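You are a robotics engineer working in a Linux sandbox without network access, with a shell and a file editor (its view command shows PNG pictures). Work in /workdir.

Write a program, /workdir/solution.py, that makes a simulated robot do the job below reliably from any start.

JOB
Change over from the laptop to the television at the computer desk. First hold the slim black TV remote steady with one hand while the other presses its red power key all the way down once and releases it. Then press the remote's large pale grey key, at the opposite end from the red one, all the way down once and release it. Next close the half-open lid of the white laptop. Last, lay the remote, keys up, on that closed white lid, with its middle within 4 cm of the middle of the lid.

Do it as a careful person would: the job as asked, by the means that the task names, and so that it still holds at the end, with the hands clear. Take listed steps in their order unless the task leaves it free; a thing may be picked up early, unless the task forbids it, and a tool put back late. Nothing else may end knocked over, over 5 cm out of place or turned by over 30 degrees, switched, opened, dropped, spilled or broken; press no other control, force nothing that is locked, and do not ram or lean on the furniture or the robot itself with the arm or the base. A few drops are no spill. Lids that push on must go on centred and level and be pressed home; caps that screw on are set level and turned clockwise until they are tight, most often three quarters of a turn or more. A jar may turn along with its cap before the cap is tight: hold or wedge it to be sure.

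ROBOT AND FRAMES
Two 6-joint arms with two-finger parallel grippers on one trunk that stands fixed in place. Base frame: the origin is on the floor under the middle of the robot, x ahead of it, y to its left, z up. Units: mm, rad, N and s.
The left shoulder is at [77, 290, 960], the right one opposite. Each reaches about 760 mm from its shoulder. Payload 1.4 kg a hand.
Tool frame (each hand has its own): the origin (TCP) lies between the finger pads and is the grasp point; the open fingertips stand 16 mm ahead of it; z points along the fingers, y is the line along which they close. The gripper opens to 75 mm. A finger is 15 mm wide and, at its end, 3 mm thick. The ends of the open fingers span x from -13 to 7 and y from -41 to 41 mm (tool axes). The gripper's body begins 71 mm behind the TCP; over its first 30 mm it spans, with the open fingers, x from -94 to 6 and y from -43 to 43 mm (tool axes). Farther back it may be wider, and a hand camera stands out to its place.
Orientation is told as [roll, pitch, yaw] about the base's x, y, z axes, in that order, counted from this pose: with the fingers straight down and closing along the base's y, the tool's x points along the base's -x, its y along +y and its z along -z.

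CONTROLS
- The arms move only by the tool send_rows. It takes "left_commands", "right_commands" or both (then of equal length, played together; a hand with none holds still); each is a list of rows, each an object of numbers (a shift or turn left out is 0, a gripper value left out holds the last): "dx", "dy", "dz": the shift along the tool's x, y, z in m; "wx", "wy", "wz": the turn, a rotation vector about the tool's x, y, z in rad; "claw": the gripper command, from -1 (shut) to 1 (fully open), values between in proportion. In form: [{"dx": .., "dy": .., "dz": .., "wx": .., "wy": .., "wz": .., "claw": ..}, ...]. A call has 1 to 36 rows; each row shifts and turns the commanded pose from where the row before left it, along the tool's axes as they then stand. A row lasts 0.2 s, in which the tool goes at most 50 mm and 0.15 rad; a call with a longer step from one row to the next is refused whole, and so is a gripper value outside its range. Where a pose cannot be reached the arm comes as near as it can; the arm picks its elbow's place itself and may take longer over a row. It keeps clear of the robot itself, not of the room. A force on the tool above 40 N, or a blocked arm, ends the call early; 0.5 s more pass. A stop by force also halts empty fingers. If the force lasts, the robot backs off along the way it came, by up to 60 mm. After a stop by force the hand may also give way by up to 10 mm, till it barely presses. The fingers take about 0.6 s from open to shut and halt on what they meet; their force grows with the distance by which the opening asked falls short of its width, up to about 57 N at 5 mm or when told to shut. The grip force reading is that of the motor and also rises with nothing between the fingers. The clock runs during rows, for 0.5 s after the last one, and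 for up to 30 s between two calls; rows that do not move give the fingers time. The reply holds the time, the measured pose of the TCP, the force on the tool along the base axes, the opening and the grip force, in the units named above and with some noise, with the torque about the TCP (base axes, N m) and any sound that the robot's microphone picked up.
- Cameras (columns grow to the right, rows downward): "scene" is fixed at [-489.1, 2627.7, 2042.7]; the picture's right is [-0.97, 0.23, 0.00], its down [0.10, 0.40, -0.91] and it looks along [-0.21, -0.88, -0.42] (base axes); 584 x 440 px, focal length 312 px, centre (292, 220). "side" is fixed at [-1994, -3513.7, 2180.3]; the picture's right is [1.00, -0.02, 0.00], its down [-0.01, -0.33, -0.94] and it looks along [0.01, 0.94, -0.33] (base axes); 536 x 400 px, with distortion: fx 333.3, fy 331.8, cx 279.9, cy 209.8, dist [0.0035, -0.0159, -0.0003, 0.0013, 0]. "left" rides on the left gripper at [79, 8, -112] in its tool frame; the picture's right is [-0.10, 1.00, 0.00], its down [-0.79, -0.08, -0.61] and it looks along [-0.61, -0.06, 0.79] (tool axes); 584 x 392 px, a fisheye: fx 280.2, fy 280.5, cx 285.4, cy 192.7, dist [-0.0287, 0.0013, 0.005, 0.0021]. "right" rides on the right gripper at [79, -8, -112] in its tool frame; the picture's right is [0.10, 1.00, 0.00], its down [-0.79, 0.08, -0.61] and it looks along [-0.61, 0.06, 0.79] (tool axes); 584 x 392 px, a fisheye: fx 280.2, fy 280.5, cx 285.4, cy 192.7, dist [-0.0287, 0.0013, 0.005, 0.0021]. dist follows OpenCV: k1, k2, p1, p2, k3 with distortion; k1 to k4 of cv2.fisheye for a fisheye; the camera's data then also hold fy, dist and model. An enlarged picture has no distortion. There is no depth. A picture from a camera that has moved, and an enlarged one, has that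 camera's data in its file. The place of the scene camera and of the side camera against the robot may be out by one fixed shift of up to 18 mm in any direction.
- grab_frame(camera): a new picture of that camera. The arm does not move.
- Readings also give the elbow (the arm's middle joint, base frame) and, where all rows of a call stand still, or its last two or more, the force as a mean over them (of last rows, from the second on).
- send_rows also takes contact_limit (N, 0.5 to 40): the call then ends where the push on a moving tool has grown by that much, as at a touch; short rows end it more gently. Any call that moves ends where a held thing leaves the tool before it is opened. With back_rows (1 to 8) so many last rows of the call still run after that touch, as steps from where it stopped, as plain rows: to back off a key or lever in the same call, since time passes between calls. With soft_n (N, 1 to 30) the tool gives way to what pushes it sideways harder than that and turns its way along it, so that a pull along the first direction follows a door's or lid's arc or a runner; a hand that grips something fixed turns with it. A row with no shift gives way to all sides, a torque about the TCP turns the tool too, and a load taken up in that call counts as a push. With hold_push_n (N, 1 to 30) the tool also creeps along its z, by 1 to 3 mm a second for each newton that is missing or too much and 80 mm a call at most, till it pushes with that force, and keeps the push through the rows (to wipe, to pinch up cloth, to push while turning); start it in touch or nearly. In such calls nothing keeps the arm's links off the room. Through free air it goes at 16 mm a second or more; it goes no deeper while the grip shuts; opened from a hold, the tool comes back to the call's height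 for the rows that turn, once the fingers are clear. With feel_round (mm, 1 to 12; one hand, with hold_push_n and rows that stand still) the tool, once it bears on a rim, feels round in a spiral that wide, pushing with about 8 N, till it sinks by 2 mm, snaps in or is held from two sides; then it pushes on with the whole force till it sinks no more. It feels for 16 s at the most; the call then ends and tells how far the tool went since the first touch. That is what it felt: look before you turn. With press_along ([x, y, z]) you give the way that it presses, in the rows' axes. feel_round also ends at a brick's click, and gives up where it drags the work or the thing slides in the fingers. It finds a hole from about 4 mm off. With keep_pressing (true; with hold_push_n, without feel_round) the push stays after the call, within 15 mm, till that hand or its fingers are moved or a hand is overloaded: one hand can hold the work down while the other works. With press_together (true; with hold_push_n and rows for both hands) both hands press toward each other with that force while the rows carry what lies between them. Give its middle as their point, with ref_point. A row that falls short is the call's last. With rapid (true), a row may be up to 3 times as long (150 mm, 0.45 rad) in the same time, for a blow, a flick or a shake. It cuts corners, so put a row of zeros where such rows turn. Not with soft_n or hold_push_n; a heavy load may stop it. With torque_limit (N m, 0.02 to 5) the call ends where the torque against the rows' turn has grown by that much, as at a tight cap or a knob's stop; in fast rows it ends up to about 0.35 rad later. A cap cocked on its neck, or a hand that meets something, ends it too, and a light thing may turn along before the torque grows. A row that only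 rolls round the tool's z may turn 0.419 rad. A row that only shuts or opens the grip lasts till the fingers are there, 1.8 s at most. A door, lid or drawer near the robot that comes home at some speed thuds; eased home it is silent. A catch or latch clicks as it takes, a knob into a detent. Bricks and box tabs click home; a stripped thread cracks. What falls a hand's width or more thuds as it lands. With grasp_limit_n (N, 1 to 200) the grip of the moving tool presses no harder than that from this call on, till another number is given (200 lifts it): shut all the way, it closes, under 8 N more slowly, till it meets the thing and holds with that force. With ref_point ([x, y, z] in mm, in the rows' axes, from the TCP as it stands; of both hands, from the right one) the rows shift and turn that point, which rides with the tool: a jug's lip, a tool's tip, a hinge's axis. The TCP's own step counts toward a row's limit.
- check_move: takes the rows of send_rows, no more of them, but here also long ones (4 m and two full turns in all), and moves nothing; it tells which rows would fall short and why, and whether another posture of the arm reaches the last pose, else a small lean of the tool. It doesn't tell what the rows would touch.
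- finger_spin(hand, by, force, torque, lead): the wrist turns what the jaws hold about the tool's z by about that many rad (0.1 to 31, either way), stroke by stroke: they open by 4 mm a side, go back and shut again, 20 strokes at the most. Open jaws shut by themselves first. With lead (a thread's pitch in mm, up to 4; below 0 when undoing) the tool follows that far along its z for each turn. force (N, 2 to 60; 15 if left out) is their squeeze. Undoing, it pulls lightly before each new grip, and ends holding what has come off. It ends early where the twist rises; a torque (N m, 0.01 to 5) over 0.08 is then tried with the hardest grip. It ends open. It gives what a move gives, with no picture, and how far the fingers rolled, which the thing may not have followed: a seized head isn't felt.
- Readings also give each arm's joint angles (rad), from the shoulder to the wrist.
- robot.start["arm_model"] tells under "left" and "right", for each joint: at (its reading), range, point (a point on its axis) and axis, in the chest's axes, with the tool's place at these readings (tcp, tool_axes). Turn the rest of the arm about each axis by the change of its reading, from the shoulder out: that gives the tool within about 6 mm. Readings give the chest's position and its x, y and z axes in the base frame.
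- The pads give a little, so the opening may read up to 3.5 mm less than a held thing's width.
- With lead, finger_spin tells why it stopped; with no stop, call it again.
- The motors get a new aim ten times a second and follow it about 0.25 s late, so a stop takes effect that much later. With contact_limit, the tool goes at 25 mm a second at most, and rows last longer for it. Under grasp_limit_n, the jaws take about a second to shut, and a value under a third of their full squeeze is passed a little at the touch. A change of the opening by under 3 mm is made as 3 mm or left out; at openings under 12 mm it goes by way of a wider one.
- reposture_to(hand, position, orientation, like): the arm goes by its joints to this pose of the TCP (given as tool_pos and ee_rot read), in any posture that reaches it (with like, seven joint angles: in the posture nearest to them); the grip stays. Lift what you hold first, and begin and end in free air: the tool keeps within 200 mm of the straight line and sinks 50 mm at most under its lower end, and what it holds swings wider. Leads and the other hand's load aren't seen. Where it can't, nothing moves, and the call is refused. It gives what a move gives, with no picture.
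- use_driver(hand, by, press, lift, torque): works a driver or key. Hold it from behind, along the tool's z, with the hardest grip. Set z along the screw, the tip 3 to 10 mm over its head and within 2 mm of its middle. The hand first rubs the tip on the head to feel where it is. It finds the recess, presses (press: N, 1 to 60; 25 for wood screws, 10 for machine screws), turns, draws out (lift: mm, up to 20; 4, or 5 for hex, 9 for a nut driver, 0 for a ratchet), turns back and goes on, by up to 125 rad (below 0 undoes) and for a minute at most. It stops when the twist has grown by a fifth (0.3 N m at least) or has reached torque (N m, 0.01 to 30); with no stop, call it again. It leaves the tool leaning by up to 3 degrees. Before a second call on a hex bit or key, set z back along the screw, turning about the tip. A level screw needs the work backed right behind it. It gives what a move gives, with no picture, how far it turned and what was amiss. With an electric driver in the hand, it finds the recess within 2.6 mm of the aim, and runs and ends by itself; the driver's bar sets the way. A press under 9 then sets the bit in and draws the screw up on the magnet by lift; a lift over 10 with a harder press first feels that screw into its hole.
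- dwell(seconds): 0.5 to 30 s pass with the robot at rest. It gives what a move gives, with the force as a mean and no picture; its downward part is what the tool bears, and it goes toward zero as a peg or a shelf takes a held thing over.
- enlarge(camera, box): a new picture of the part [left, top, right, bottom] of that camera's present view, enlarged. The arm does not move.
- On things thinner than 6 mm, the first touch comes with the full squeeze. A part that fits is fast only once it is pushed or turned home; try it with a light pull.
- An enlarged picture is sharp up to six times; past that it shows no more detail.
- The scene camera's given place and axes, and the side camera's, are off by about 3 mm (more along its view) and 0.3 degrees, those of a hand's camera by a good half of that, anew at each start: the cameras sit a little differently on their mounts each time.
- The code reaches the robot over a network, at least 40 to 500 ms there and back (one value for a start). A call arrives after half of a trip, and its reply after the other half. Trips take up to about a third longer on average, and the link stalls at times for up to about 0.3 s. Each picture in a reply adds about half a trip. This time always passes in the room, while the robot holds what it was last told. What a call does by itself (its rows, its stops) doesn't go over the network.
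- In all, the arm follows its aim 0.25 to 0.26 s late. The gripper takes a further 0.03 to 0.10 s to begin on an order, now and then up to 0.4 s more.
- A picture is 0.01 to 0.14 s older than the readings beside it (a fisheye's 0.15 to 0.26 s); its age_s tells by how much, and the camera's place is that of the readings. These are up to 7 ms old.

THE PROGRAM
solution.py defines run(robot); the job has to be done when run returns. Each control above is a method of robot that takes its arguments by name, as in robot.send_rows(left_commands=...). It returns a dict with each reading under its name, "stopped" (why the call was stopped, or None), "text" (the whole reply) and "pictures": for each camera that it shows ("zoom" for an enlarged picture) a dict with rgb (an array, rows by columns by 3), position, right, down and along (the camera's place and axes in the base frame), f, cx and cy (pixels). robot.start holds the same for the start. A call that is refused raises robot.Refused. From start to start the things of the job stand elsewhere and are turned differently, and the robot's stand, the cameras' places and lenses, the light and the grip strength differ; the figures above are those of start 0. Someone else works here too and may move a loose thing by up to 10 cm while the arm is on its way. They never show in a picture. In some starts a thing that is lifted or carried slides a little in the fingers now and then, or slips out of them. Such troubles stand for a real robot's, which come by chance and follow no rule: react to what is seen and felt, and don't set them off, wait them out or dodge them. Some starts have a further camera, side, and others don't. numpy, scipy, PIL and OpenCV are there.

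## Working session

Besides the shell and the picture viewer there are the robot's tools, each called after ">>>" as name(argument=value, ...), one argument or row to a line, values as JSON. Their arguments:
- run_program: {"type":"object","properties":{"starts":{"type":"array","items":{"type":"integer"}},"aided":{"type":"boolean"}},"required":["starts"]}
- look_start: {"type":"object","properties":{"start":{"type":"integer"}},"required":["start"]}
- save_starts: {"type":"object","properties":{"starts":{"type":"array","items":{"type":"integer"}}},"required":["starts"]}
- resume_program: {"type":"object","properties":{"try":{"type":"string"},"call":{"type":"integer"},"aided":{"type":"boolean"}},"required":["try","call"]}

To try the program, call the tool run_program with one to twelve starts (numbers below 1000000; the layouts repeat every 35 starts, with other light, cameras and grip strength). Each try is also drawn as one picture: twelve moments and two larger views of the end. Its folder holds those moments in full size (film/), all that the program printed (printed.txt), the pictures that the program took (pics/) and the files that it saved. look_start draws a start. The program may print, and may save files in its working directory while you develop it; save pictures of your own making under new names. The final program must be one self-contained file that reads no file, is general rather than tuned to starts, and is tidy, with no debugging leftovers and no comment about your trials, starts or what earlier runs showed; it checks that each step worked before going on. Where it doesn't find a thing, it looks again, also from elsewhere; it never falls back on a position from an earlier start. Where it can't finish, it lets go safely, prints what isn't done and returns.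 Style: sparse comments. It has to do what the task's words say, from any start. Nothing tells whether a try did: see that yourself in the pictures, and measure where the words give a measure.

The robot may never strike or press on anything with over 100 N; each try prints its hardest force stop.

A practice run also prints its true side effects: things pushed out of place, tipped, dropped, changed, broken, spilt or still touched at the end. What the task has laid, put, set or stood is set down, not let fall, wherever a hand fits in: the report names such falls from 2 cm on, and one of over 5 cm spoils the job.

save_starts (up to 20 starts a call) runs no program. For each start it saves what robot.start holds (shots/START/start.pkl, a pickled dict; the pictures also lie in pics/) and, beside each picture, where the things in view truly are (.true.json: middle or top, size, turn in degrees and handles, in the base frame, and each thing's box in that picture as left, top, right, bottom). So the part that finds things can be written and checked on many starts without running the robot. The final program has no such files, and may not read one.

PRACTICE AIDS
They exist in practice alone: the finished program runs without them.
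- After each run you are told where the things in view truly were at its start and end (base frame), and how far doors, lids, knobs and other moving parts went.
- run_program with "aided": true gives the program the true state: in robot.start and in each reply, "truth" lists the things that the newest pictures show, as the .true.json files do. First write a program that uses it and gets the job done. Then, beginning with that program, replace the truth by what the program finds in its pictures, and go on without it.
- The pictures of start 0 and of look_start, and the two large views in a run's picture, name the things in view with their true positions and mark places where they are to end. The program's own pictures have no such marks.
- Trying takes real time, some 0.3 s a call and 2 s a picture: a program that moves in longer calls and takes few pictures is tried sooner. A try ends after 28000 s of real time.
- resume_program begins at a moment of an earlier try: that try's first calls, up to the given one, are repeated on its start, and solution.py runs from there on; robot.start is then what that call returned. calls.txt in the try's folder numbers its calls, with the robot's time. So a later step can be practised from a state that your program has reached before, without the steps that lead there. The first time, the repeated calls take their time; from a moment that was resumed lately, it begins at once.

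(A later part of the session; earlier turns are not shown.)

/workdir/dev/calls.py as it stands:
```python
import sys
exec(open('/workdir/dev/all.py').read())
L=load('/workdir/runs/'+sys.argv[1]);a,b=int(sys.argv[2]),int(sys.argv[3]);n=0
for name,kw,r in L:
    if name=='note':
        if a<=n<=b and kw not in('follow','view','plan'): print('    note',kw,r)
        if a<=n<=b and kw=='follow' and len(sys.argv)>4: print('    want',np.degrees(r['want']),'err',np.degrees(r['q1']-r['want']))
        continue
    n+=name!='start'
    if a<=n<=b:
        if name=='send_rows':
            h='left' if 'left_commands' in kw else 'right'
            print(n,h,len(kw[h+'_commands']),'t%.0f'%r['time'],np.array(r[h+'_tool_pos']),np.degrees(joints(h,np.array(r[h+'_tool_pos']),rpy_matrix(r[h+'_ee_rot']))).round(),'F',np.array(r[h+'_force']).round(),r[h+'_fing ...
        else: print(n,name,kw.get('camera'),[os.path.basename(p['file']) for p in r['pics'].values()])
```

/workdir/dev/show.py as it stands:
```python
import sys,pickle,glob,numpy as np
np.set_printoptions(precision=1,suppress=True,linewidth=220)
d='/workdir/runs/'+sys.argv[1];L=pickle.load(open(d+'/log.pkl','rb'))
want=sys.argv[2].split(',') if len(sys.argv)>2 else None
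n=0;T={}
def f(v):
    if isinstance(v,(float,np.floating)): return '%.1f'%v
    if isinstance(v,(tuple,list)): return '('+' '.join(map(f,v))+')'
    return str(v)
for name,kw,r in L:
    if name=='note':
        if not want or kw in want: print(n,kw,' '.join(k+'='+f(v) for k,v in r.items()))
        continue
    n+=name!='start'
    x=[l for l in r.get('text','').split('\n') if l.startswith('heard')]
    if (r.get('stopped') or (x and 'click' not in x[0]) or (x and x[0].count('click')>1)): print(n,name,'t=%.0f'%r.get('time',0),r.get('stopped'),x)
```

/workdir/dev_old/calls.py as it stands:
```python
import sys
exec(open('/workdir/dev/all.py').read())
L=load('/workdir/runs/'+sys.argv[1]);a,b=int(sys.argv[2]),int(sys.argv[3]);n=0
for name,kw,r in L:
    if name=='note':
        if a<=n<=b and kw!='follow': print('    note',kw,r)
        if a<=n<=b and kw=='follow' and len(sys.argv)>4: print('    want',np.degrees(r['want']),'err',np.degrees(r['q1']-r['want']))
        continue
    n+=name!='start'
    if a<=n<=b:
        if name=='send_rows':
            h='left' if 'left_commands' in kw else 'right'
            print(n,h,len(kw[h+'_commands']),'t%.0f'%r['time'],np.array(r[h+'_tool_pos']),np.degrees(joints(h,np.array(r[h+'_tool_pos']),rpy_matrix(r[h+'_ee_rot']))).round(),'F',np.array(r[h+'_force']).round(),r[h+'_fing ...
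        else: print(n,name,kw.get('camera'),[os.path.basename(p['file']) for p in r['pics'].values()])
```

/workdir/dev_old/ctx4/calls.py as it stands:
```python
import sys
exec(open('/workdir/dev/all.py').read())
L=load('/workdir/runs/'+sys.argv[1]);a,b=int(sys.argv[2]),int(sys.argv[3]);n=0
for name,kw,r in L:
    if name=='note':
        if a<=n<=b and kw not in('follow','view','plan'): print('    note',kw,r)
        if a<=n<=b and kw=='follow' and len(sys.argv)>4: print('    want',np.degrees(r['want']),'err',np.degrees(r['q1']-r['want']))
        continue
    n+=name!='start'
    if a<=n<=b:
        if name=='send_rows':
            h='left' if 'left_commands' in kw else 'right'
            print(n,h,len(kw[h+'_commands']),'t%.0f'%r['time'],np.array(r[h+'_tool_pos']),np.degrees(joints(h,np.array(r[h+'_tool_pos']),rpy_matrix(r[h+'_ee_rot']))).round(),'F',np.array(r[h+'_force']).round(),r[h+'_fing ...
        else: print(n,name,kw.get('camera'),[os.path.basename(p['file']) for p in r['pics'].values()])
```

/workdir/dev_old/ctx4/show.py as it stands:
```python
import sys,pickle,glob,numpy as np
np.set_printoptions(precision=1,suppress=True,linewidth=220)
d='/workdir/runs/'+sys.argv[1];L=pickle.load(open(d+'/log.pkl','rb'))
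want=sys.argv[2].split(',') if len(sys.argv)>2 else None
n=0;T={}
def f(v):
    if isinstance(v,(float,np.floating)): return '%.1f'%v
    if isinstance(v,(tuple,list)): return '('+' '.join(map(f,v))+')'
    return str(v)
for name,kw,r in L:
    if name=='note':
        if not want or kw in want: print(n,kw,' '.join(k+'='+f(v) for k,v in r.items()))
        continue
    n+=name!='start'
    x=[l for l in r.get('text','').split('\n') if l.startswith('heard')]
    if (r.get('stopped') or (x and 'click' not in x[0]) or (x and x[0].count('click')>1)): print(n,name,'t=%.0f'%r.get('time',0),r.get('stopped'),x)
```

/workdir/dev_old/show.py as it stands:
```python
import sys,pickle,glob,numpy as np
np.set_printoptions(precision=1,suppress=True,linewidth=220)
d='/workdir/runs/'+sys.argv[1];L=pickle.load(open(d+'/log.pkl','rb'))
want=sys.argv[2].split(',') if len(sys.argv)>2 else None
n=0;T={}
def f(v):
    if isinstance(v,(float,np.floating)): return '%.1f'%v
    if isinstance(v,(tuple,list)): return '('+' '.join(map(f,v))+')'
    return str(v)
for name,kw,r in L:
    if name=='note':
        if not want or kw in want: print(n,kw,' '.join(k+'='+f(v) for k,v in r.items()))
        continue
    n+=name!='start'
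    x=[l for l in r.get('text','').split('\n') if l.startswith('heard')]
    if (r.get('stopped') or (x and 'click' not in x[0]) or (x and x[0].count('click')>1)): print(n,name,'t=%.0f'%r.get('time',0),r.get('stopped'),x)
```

>>> run_program(
  starts=[71,73,74,75,77,80,82,86],
)

```text
start 71: the program ran to its end; ended at 308 s after 156 calls; force stops 0; side effects: none; picture: runs/029_start71/film.png
truly, at the start (base frame, mm): tv remote middle [341.0, -153.0, 751.0], turned 80.0 degrees; badge press middle [-2964.0, 3089.0, 895.0], turned 45.0 degrees; tv remote power key middle [286.0, -143.0, 760.0], slid to -0.0 (shut 0.0, open 2.0); tv remote source key middle [395.0, -163.0, 760.0], slid to -0.0 (shut 0.0, open 2.0); white laptop lid middle [518.0, 124.0, 823.0], turned to 44.7 degrees (shut 0.0, open 110.0); white laptop middle [497.0, 101.0, 745.0], turned -33.0 degrees; black bottle cap middle [422.0, -269.0, 981.0], turned -45.0 degrees; clear sports bottle middle [422.0, -269.0, 856.0], turned -45.0 degrees; grey mouse pad middle [306.0, -218.0, 741.0], turned -47.0 degrees; computer mouse middle [269.0, -269.0, 760.0], turned -45.0 degrees; monitor power key middle [537.0, -301.0, 806.0], slid to -0.0 (shut 0.0, open 2.0); black charger middle [497.0, -298.0, 756.0], turned -35.0 degrees; small grey cup middle [492.0, -421.0, 765.0], turned -45.0 degrees; tied charging lead middle [591.0, -308.0, 751.0], turned 41.0 degrees; monitor middle [740.0, -120.0, 943.0], turned -133.0 degrees
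truly, at the end (base frame, mm): tv remote middle [499.0, 101.0, 765.0], turned 140.0 degrees; badge press middle [-2964.0, 3089.0, 895.0], turned 45.0 degrees; tv remote power key middle [463.0, 59.0, 775.0], slid to -0.0 (shut 0.0, open 2.0); tv remote source key middle [535.0, 143.0, 775.0], slid to -0.0 (shut 0.0, open 2.0); white laptop lid middle [501.0, 99.0, 754.0], turned to -0.0 degrees (shut 0.0, open 110.0); white laptop middle [497.0, 101.0, 745.0], turned -33.0 degrees; black bottle cap middle [421.0, -269.0, 981.0], turned -45.0 degrees; clear sports bottle middle [421.0, -269.0, 856.0], turned -45.0 degrees; computer mouse middle [269.0, -269.0, 760.0], turned -45.0 degrees; grey mouse pad middle [306.0, -219.0, 741.0], turned -47.0 degrees; black charger middle [496.0, -298.0, 756.0], turned -35.0 degrees; small grey cup middle [492.0, -421.0, 765.0], turned -45.0 degrees; crumpled tissue middle [290.0, -597.0, 746.0], its own corners [[189.0, -529.0, 744.0], [252.0, -709.0, 740.0], [393.0, -662.0, 742.0], [328.0, -484.0, 750.0]], 97% lying open
truly, parts that move: tv remote power key slides from 0 (shut) to 2 (open) mm: -0 at the start, -0 to 2 on the way, -0 at the end; tv remote source key slides from 0 (shut) to 2 (open) mm: -0 at the start, -0 to 2 on the way, -0 at the end; white laptop lid turns from 0 (shut) to 110 (open) degrees: 44.7 at the start, -0 to 44.7 on the way, -0 at the end; monitor power key slides from 0 (shut) to 2 (open) mm: -0 at the start, -0 to -0 on the way, -0 at the end

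start 73: the program ran to its end; ended at 316 s after 166 calls; force stops 0; side effects: none; picture: runs/029_start73/film.png
truly, at the start (base frame, mm): tv remote middle [562.0, -156.0, 751.0], turned 102.0 degrees; badge press middle [-3980.0, -210.0, 895.0], turned 90.0 degrees; white laptop lid middle [598.0, 75.0, 823.0], turned to 44.7 degrees (shut 0.0, open 110.0); white laptop middle [579.0, 99.0, 745.0], turned -131.0 degrees
truly, at the end (base frame, mm): tv remote middle [574.0, 105.0, 765.0], turned -54.0 degrees; badge press middle [-3980.0, -210.0, 895.0], turned 90.0 degrees; tv remote power key middle [619.0, 137.0, 775.0], slid to -0.0 (shut 0.0, open 2.0); tv remote source key middle [529.0, 73.0, 775.0], slid to -0.0 (shut 0.0, open 2.0); white laptop lid middle [576.0, 95.0, 754.0], turned to -0.0 degrees (shut 0.0, open 110.0); white laptop middle [579.0, 99.0, 745.0], turned -131.0 degrees; earbud case middle [560.0, 390.0, 760.0], turned -70.0 degrees
truly, parts that move: white laptop lid turns from 0 (shut) to 110 (open) degrees: 44.7 at the start, -0 to 44.7 on the way, -0 at the end; tv remote power key slides from 0 (shut) to 2 (open) mm: -0 at the start, -0 to 2 on the way, -0 at the end; tv remote source key slides from 0 (shut) to 2 (open) mm: -0 at the start, -0 to 2 on the way, -0 at the end; monitor power key slides from 0 (shut) to 2 (open) mm: -0 at the start, -0 to -0 on the way, -0 at the end

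start 74: the program ran to its end; ended at 326 s after 158 calls; force stops 0; side effects: none; picture: runs/029_start74/film.png
truly, at the start (base frame, mm): tv remote middle [482.0, -177.0, 751.0], turned 60.0 degrees; badge press middle [-4030.0, -160.0, 895.0], turned 90.0 degrees; tv remote power key middle [434.0, -149.0, 760.0], slid to -0.0 (shut 0.0, open 2.0); white laptop lid middle [564.0, 180.0, 823.0], turned to 44.7 degrees (shut 0.0, open 110.0); white laptop middle [533.0, 183.0, 745.0], turned -87.0 degrees; earbud case middle [510.0, 440.0, 760.0], turned -70.0 degrees
truly, at the end (base frame, mm): tv remote middle [535.0, 186.0, 765.0], turned 132.0 degrees; badge press middle [-4030.0, -160.0, 895.0], turned 90.0 degrees; tv remote power key middle [493.0, 149.0, 775.0], slid to -0.0 (shut 0.0, open 2.0); tv remote source key middle [576.0, 223.0, 775.0], slid to -0.0 (shut 0.0, open 2.0); white laptop lid middle [534.0, 178.0, 754.0], turned to -0.0 degrees (shut 0.0, open 110.0); white laptop middle [533.0, 183.0, 745.0], turned -86.0 degrees; earbud case middle [510.0, 440.0, 760.0], turned -70.0 degrees; cracker middle [564.0, 450.0, 765.0], turned -74.0 degrees
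truly, parts that move: tv remote power key slides from 0 (shut) to 2 (open) mm: -0 at the start, -0 to 2 on the way, -0 at the end; white laptop lid turns from 0 (shut) to 110 (open) degrees: 44.7 at the start, -0 to 44.7 on the way, -0 at the end; tv remote source key slides from 0 (shut) to 2 (open) mm: -0 at the start, -0 to 2 on the way, -0 at the end

start 75: the program ran to its end; ended at 270 s after 159 calls; force stops 0; side effects: none; picture: runs/029_start75/film.png
truly, at the start (base frame, mm): tv remote middle [607.0, -172.0, 751.0], turned 106.0 degrees; badge press middle [-3980.0, -210.0, 895.0], turned 90.0 degrees; white laptop lid middle [608.0, 219.0, 823.0], turned to 44.7 degrees (shut 0.0, open 110.0); white laptop middle [603.0, 189.0, 745.0], turned 0.0 degrees; earbud case middle [560.0, 390.0, 760.0], turned -70.0 degrees
truly, at the end (base frame, mm): tv remote middle [602.0, 201.0, 765.0], turned -166.0 degrees; badge press middle [-3980.0, -210.0, 895.0], turned 90.0 degrees; tv remote power key middle [615.0, 146.0, 775.0], slid to -0.0 (shut 0.0, open 2.0); tv remote source key middle [588.0, 254.0, 775.0], slid to -0.0 (shut 0.0, open 2.0); white laptop lid middle [608.0, 189.0, 754.0], turned to -0.0 degrees (shut 0.0, open 110.0); white laptop middle [603.0, 189.0, 745.0], turned 0.0 degrees; earbud case middle [560.0, 390.0, 760.0], turned -70.0 degrees
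truly, parts that move: white laptop lid turns from 0 (shut) to 110 (open) degrees: 44.7 at the start, -0 to 44.7 on the way, -0 at the end; tv remote power key slides from 0 (shut) to 2 (open) mm: -0 at the start, -0 to 2 on the way, -0 at the end; tv remote source key slides from 0 (shut) to 2 (open) mm: -0 at the start, -0 to 2 on the way, -0 at the end; black laptop lid turns from 0 (shut) to 110 (open) degrees: 94 at the start, 94 to 94 on the way, 94 at the end

start 77: the program ran to its end; ended at 345 s after 203 calls; force stops 0; side effects: none; picture: runs/029_start77/film.png
truly, at the start (base frame, mm): tv remote middle [533.0, -132.0, 751.0], turned 85.0 degrees; badge press middle [-3980.0, -110.0, 895.0], turned 90.0 degrees; white laptop lid middle [593.0, 203.0, 823.0], turned to 44.7 degrees (shut 0.0, open 110.0); white laptop middle [571.0, 224.0, 745.0], turned -125.0 degrees; earbud case middle [560.0, 490.0, 760.0], turned -70.0 degrees
truly, at the end (base frame, mm): tv remote middle [569.0, 218.0, 765.0], turned 179.0 degrees; badge press middle [-3980.0, -110.0, 895.0], turned 90.0 degrees; tv remote power key middle [568.0, 162.0, 775.0], slid to -0.0 (shut 0.0, open 2.0); tv remote source key middle [570.0, 273.0, 775.0], slid to -0.0 (shut 0.0, open 2.0); white laptop lid middle [569.0, 220.0, 754.0], turned to -0.0 degrees (shut 0.0, open 110.0); white laptop middle [571.0, 224.0, 745.0], turned -125.0 degrees; earbud case middle [560.0, 490.0, 760.0], turned -70.0 degrees
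truly, parts that move: white laptop lid turns from 0 (shut) to 110 (open) degrees: 44.7 at the start, -0 to 44.7 on the way, -0 at the end; tv remote power key slides from 0 (shut) to 2 (open) mm: -0 at the start, -0 to 2 on the way, -0 at the end; tv remote source key slides from 0 (shut) to 2 (open) mm: -0 at the start, -0 to 2 on the way, -0 at the end

start 80: the program ran to its end; ended at 296 s after 158 calls; force stops 0; side effects: none; picture: runs/029_start80/film.png
truly, at the start (base frame, mm): tv remote middle [550.0, -82.0, 751.0], turned 138.0 degrees; badge press middle [-3980.0, -110.0, 895.0], turned 90.0 degrees; white laptop lid middle [583.0, 238.0, 823.0], turned to 44.7 degrees (shut 0.0, open 110.0); white laptop middle [576.0, 208.0, 745.0], turned -4.0 degrees
truly, at the end (base frame, mm): tv remote middle [576.0, 206.0, 765.0], turned -178.0 degrees; badge press middle [-3980.0, -110.0, 895.0], turned 90.0 degrees; tv remote power key middle [577.0, 150.0, 775.0], slid to -0.0 (shut 0.0, open 2.0); tv remote source key middle [574.0, 261.0, 775.0], slid to -0.0 (shut 0.0, open 2.0); white laptop lid middle [581.0, 208.0, 754.0], turned to -0.0 degrees (shut 0.0, open 110.0); white laptop middle [576.0, 208.0, 745.0], turned -4.0 degrees
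truly, parts that move: white laptop lid turns from 0 (shut) to 110 (open) degrees: 44.7 at the start, -0 to 44.7 on the way, -0 at the end; tv remote power key slides from 0 (shut) to 2 (open) mm: -0 at the start, -0 to 2 on the way, -0 at the end; tv remote source key slides from 0 (shut) to 2 (open) mm: -0 at the start, -0 to 2 on the way, -0 at the end

start 82: the program ran to its end; ended at 310 s after 162 calls; force stops 0; side effects: none; picture: runs/029_start82/film.png
truly, at the start (base frame, mm): tv remote middle [620.0, -111.0, 751.0], turned 116.0 degrees; badge press middle [-3930.0, -160.0, 895.0], turned 90.0 degrees; white laptop lid middle [610.0, 159.0, 823.0], turned to 44.7 degrees (shut 0.0, open 110.0); white laptop middle [623.0, 131.0, 745.0], turned 33.0 degrees
truly, at the end (base frame, mm): tv remote middle [625.0, 124.0, 765.0], turned -48.0 degrees; badge press middle [-3930.0, -160.0, 895.0], turned 90.0 degrees; tv remote power key middle [666.0, 161.0, 775.0], slid to -0.0 (shut 0.0, open 2.0); tv remote source key middle [584.0, 87.0, 775.0], slid to -0.0 (shut 0.0, open 2.0); white laptop lid middle [627.0, 134.0, 754.0], turned to -0.0 degrees (shut 0.0, open 110.0); white laptop middle [623.0, 131.0, 745.0], turned 34.0 degrees
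truly, parts that move: white laptop lid turns from 0 (shut) to 110 (open) degrees: 44.7 at the start, -0 to 44.7 on the way, -0 at the end; tv remote power key slides from 0 (shut) to 2 (open) mm: -0 at the start, -0 to 2 on the way, -0 at the end; tv remote source key slides from 0 (shut) to 2 (open) mm: -0 at the start, -0 to 2 on the way, -0 at the end

start 86: the program ran to its end; ended at 189 s after 89 calls; force stops 0; side effects: none; picture: runs/029_start86/film.png
truly, at the start (base frame, mm): tv remote middle [379.0, -211.0, 751.0], turned 65.0 degrees; badge press middle [-2893.0, 3018.0, 895.0], turned 45.0 degrees; tv remote power key middle [328.0, -187.0, 760.0], slid to -0.0 (shut 0.0, open 2.0); tv remote source key middle [429.0, -234.0, 760.0], slid to -0.0 (shut 0.0, open 2.0); white laptop lid middle [532.0, -14.0, 823.0], turned to 44.7 degrees (shut 0.0, open 110.0); white laptop middle [556.0, 6.0, 745.0], turned 139.0 degrees; black bottle cap middle [492.0, -339.0, 981.0], turned -45.0 degrees; grey mouse pad middle [377.0, -289.0, 741.0], turned -47.0 degrees; computer mouse middle [340.0, -339.0, 760.0], turned -45.0 degrees; clear sports bottle middle [492.0, -339.0, 856.0], turned -45.0 degrees; black charger middle [567.0, -369.0, 756.0], turned -35.0 degrees
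truly, at the end (base frame, mm): tv remote middle [292.0, -214.0, 751.0], turned 141.0 degrees; badge press middle [-2893.0, 3018.0, 895.0], turned 45.0 degrees; tv remote power key middle [256.0, -257.0, 760.0], slid to -0.0 (shut 0.0, open 2.0); tv remote source key middle [327.0, -171.0, 760.0], slid to -0.0 (shut 0.0, open 2.0); white laptop lid middle [532.0, -14.0, 823.0], turned to 44.7 degrees (shut 0.0, open 110.0); white laptop middle [556.0, 6.0, 745.0], turned 139.0 degrees; black bottle cap middle [492.0, -339.0, 981.0], turned -45.0 degrees; clear sports bottle middle [492.0, -339.0, 856.0], turned -45.0 degrees; computer mouse middle [340.0, -339.0, 760.0], turned -45.0 degrees; grey mouse pad middle [377.0, -289.0, 741.0], turned -47.0 degrees; black charger middle [567.0, -369.0, 756.0], turned -35.0 degrees; small grey cup middle [562.0, -491.0, 765.0], turned -45.0 degrees
truly, parts that move: tv remote power key slides from 0 (shut) to 2 (open) mm: -0 at the start, -0 to -0 on the way, -0 at the end; tv remote source key slides from 0 (shut) to 2 (open) mm: -0 at the start, -0 to -0 on the way, -0 at the end; white laptop lid turns from 0 (shut) to 110 (open) degrees: 44.7 at the start, 44.7 to 44.7 on the way, 44.7 at the end
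Not done: press the red key, press the grey key, close the lid, lay the remote on the lid (the remote could not be taken hold of).
```

```bash
cd /workdir; python3 dev/rep.py 029
```

```text
029_start71 Pr10 Pl01 key33@8/243 (-0 0 -4) x1 ? key47@8/356 (-1 1 -2) x1 lidl mv11/67% [112 thud] ? off293 layl off3 | m17 b32 l20 a30 
029_start73 mat60% Pr10 Pl01 ? key30@8/493 (-0 0 -2) x1 key45@8/452 (0 -1 -2) x1 lidl mv7/90% off311 layr ? ? [130 STOP stopped in row 1 (right hand): the held ] off310 layr off1 | m38 b79 l25 a26 
029_start74 Pr10 Pr10 Pl01 ? key37@8/380 (-0 1 1) x1 key47@8/401 (-0 1 2) x1 lidl mv1/72% off437 layr ? off1 | m47 b108 l14 a34 
029_start75 Pr10 Pl01 ? key32@8/431 (-0 0 -2) x1 key47@8/458 (1 2 -3) x1 lidl mv6/68% [113 thud] off369 layl ? ? ? ? ? ? off14 | m35 b80 l51 a35 
029_start77 Pr10 Pl01 ? ? ? Pr10 ? ? Pl01 key31@8/430 (-1 2 -2) x1 key47@8/472 (1 0 -5) x1 lidl mv2/83% off381 layl ? off5 | m39 b75 l34 a17 
029_start80 Pr10 Pl01 ? key36@8/434 (-1 -1 -3) x1 key47@8/460 (1 1 -2) x1 lidl mv8/68% off400 layl ? ? ? ? ? ? ? off1 | m74 b126 l70 a40 
029_start82 Pr10 Pr01 ? key34@27/621 (0 -0 -4) x1 key32@8/484 (0 -2 -4) x1 lidl mv3/88% off301 layr ? off383 layr ? ? ? ? ? ? ? ? off14 | m55 b103 l35 a32 
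029_start86 Pr10 Pl01 Pl11 Pl11 Pl11 Pl11 Pl11 Pl11 Pl11 Pr10 ? ? | m31 b63 l70 a117 Not done: press the red key, press the grey key, close the lid, lay the remote on the lid (the remote could not be taken hold of).
```

```bash
cd /workdir; python3 dev/calls.py 029_start86 44 89 | grep -v "^  *\[" | cut -c1-150 | grep -v "note spot" ; python3 dev/show.py 029_start86 plan | tr -d '\n' | sed 's/[0-9]* plan score/\n&/g' | cut -c1-190; echo; grep -c . tmp/mall100.txt tmp/mall200.txt; grep -B0 -A1 "Not done" tmp/mall100.txt tmp/mall200.txt | cut -c1-220
```

```text
44 right 3 t63 [ 298.  -200.3  771.2] [ 18.   9. 154.  -8.  15. -28.] F [-3. -1.  3.] 60.5  
45 right 6 t65 [ 302.  -199.9  845.3] [ 17.  -8. 147.  16.  15. -29.] F [ 0. -1. -2.] 60.5  
46 enlarge right ['054_zoom.png']
47 right 24 t72 [ 322.8 -326.8 1106.7] [ -8. -16.  91.  72.   4.  -1.] F [-4.  2. -4.] 60.5  
48 left 36 t80 [ 346.3 -159.9  832.8] [-51.  60.  51.  57. -38.  75.] F [-8. 10. -0.] 0.0  
49 left 1 t81 [ 346.5 -159.9  833. ] [-51.  60.  51.  57. -38.  75.] F [-5.  6.  1.] 0.0  
50 left 3 t83 [ 346.9 -159.1  831.3] [-51.  60.  51.  57. -38.  75.] F [ 4. -2.  1.] 59.7  
51 enlarge left ['061_zoom.png']
52 left 6 t86 [ 345.5 -158.4  903.7] [-51.  59.  36.  72. -39.  76.] F [0. 1. 0.] 59.7  
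53 enlarge left ['064_zoom.png']
54 left 2 t93 [ 345.5 -158.4  903.3] [-51.  59.  36.  72. -39.  76.] F [-2.  4. -0.] 59.7  
55 enlarge left ['067_zoom.png']
56 left 2 t99 [ 345.7 -158.6  903.3] [-51.  60.  35.  73. -39.  76.] F [-4.  4. -1.] 59.7  
57 enlarge left ['070_zoom.png']
58 left 2 t108 [ 345.5 -158.7  903. ] [-51.  60.  35.  73. -39.  76.] F [-3.  2.  0.] 59.7  
59 enlarge left ['073_zoom.png']
60 left 2 t116 [ 345.4 -158.8  902.8] [-51.  60.  35.  73. -39.  76.] F [-2.  3. -0.] 59.7  
61 enlarge left ['076_zoom.png']
62 left 2 t124 [ 345.3 -159.1  902.7] [-51.  60.  35.  73. -39.  76.] F [-2.  3.  0.] 59.7  
63 enlarge left ['079_zoom.png']
64 left 2 t134 [ 345.2 -159.1  902.5] [-51.  60.  35.  73. -39.  76.] F [-3.  2. -1.] 59.7  
65 enlarge left ['082_zoom.png']
66 left 2 t141 [ 345.1 -159.1  902.3] [-51.  60.  35.  73. -39.  76.] F [-2.  2. -0.] 59.7  
67 enlarge left ['085_zoom.png']
68 left 36 t158 [ 330.5  313.  1103.1] [  4. -11.  88.  75.  -4.   7.] F [ 4. -0.  4.] 59.7  
69 left 4 t159 [ 303.6  334.3 1103.9] [  8. -17.  92.  75.  -1.   1.] F [ 1. -0.  0.] 59.7  
70 right 22 t164 [ 309.5 -215.5  826.2] [ 21.  13. 127.  36.   3. -28.] F [-1. -0.  1.] 60.5  
71 enlarge right ['090_zoom.png']
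72 right 6 t167 [ 313.  -210.7  788.8] [ 22.  19. 129.  27.   3. -27.] F [-0. -0.  2.] 60.5  
73 enlarge right ['093_zoom.png']
74 right 5 t169 [ 313.7 -210.1  758.9] [ 22.  25. 131.  20.   3. -27.] F [0. 0. 2.] 60.5  
75 right 3 t170 [ 313.3 -209.9  758.9] [ 22.  25. 131.  20.   3. -26.] F [-0.  0.  2.] 39.4  
76 enlarge right ['096_zoom.png']
77 right 2 t172 [ 314.1 -209.1  775.4] [ 22.  22. 129.  25.   3. -27.] F [ 0.  0. -2.] 39.4  
78 enlarge right ['098_zoom.png']
79 right 4 t174 [ 317.  -160.   775.2] [ 29.  26. 122.  27.   4. -19.] F [-3. -1.  0.] 39.4  
80 enlarge right ['100_zoom.png']
81 right 2 t176 [ 317.2 -161.5  766.4] [ 29.  28. 123.  25.   3. -19.] F [ 0. -0.  1.] 39.4  
82 right 3 t177 [ 317.2 -160.8  759.9] [ 29.  29. 123.  24.   3. -19.] F [ 1. -0.  2.] 39.4  
83 right 2 t178 [ 317.5 -160.7  759.4] [ 30.  29. 123.  23.   3. -19.] F [ 2. -0.  5.] 39.4  
    note set {'at': array([0.8, 0.2, 0.3]), 'push': 1.2}
84 right 2 t179 [ 317.6 -161.1  759.5] [ 29.  29. 123.  24.   3. -19.] F [-1.  0.  3.] 39.4  
85 enlarge right ['106_zoom.png']
86 right 3 t181 [ 317.3 -161.4  759.1] [ 29.  29. 123.  24.   3. -19.] F [-2. -1.  3.] 60.5  
87 right 6 t183 [ 317.4 -163.2  831.8] [ 29.  18. 118.  40.   3. -19.] F [ 1. -1. -3.] 60.5  
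88 enlarge right ['109_zoom.png']
89 right 22 t189 [ 318.5 -324.2 1109.5] [ -8. -16.  91.  73.   3.  -0.] F [ 1.  2. -1.] 60.5  

23 plan score=60.3 plan=(right ([-31.5   0.    0.7] [[-0.9  0.   0.4] [ 0.   1.   0. ] [-0.4  0.  -0.9]]) ([ 301.5 -188.9  760. ] 1.3) False)
46 plan score=70.3 plan=(left ([44.3 -0.  -0.5] [[ 0.8 -0.  -0.6] [-0.  -1.   0. ] [-0.6  0.  -0.8]]) None True)
53 plan score=60.6 plan=(left ([56.3 -0.  -0.5] [[ 0.8 -0.  -0.6] [-0.  -1.   0. ] [-0.6  0.  -0.8]]) ([ 271.8 -215.7  760. ] 0.0) True)
55 plan score=60.5 plan=(left ([56.3 -0.  -0.5] [[ 0.8 -0.  -0.6] [-0.  -1.   0. ] [-0.6  0.  -0.8]]) ([ 251.7 -193.4  760. ] 0.3) True)
57 plan score=58.6 plan=(left ([56.3 -0.  -0.5] [[ 0.8 -0.  -0.6] [-0.  -1.   0. ] [-0.6  0.  -0.8]]) ([ 301.5 -188.9  760. ] 0.4) True)
59 plan score=59.4 plan=(left ([56.3 -0.  -0.5] [[ 0.8 -0.  -0.6] [-0.  -1.   0. ] [-0.6  0.  -0.8]]) ([ 301.5 -188.9  760. ] 0.4) True)
61 plan score=59.5 plan=(left ([56.3 -0.  -0.5] [[ 0.8 -0.  -0.6] [-0.  -1.   0. ] [-0.6  0.  -0.8]]) ([ 301.5 -188.9  760. ] 0.4) True)
63 plan score=59.0 plan=(left ([56.3 -0.  -0.5] [[ 0.8 -0.  -0.6] [-0.  -1.   0. ] [-0.6  0.  -0.8]]) ([ 251.7 -193.4  760. ] 0.7) True)
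65 plan score=60.2 plan=(left ([56.3 -0.  -0.5] [[ 0.8 -0.  -0.6] [-0.  -1.   0. ] [-0.6  0.  -0.8]]) ([ 301.5 -188.9  760. ] 0.3) True)
67 plan score=58.2 plan=(right ([45.  0.  0.] [[-1.  0.  0.] [ 0.  1.  0.] [ 0.  0. -1.]]) ([ 271.8 -215.7  760. ] 0.0) False)

tmp/mall100.txt:37
tmp/mall200.txt:35
tmp/mall100.txt:Not done: press the red key, press the grey key, close the lid, lay the remote on the lid (there is no room for both hands at the remote).
tmp/mall100.txt-1 off 290  plan  pr lid [] lay [] m225 b76 a92 j9 w81 l146 11 5 7s
--
tmp/mall100.txt:Not done: press the red key, press the grey key, close the lid, lay the remote on the lid (there is no room for both hands at the remote).
tmp/mall100.txt-29 off 196  plan  pr lid [] lay [] m231 b148 a222 j9 w131 l154 11 5 9s
```

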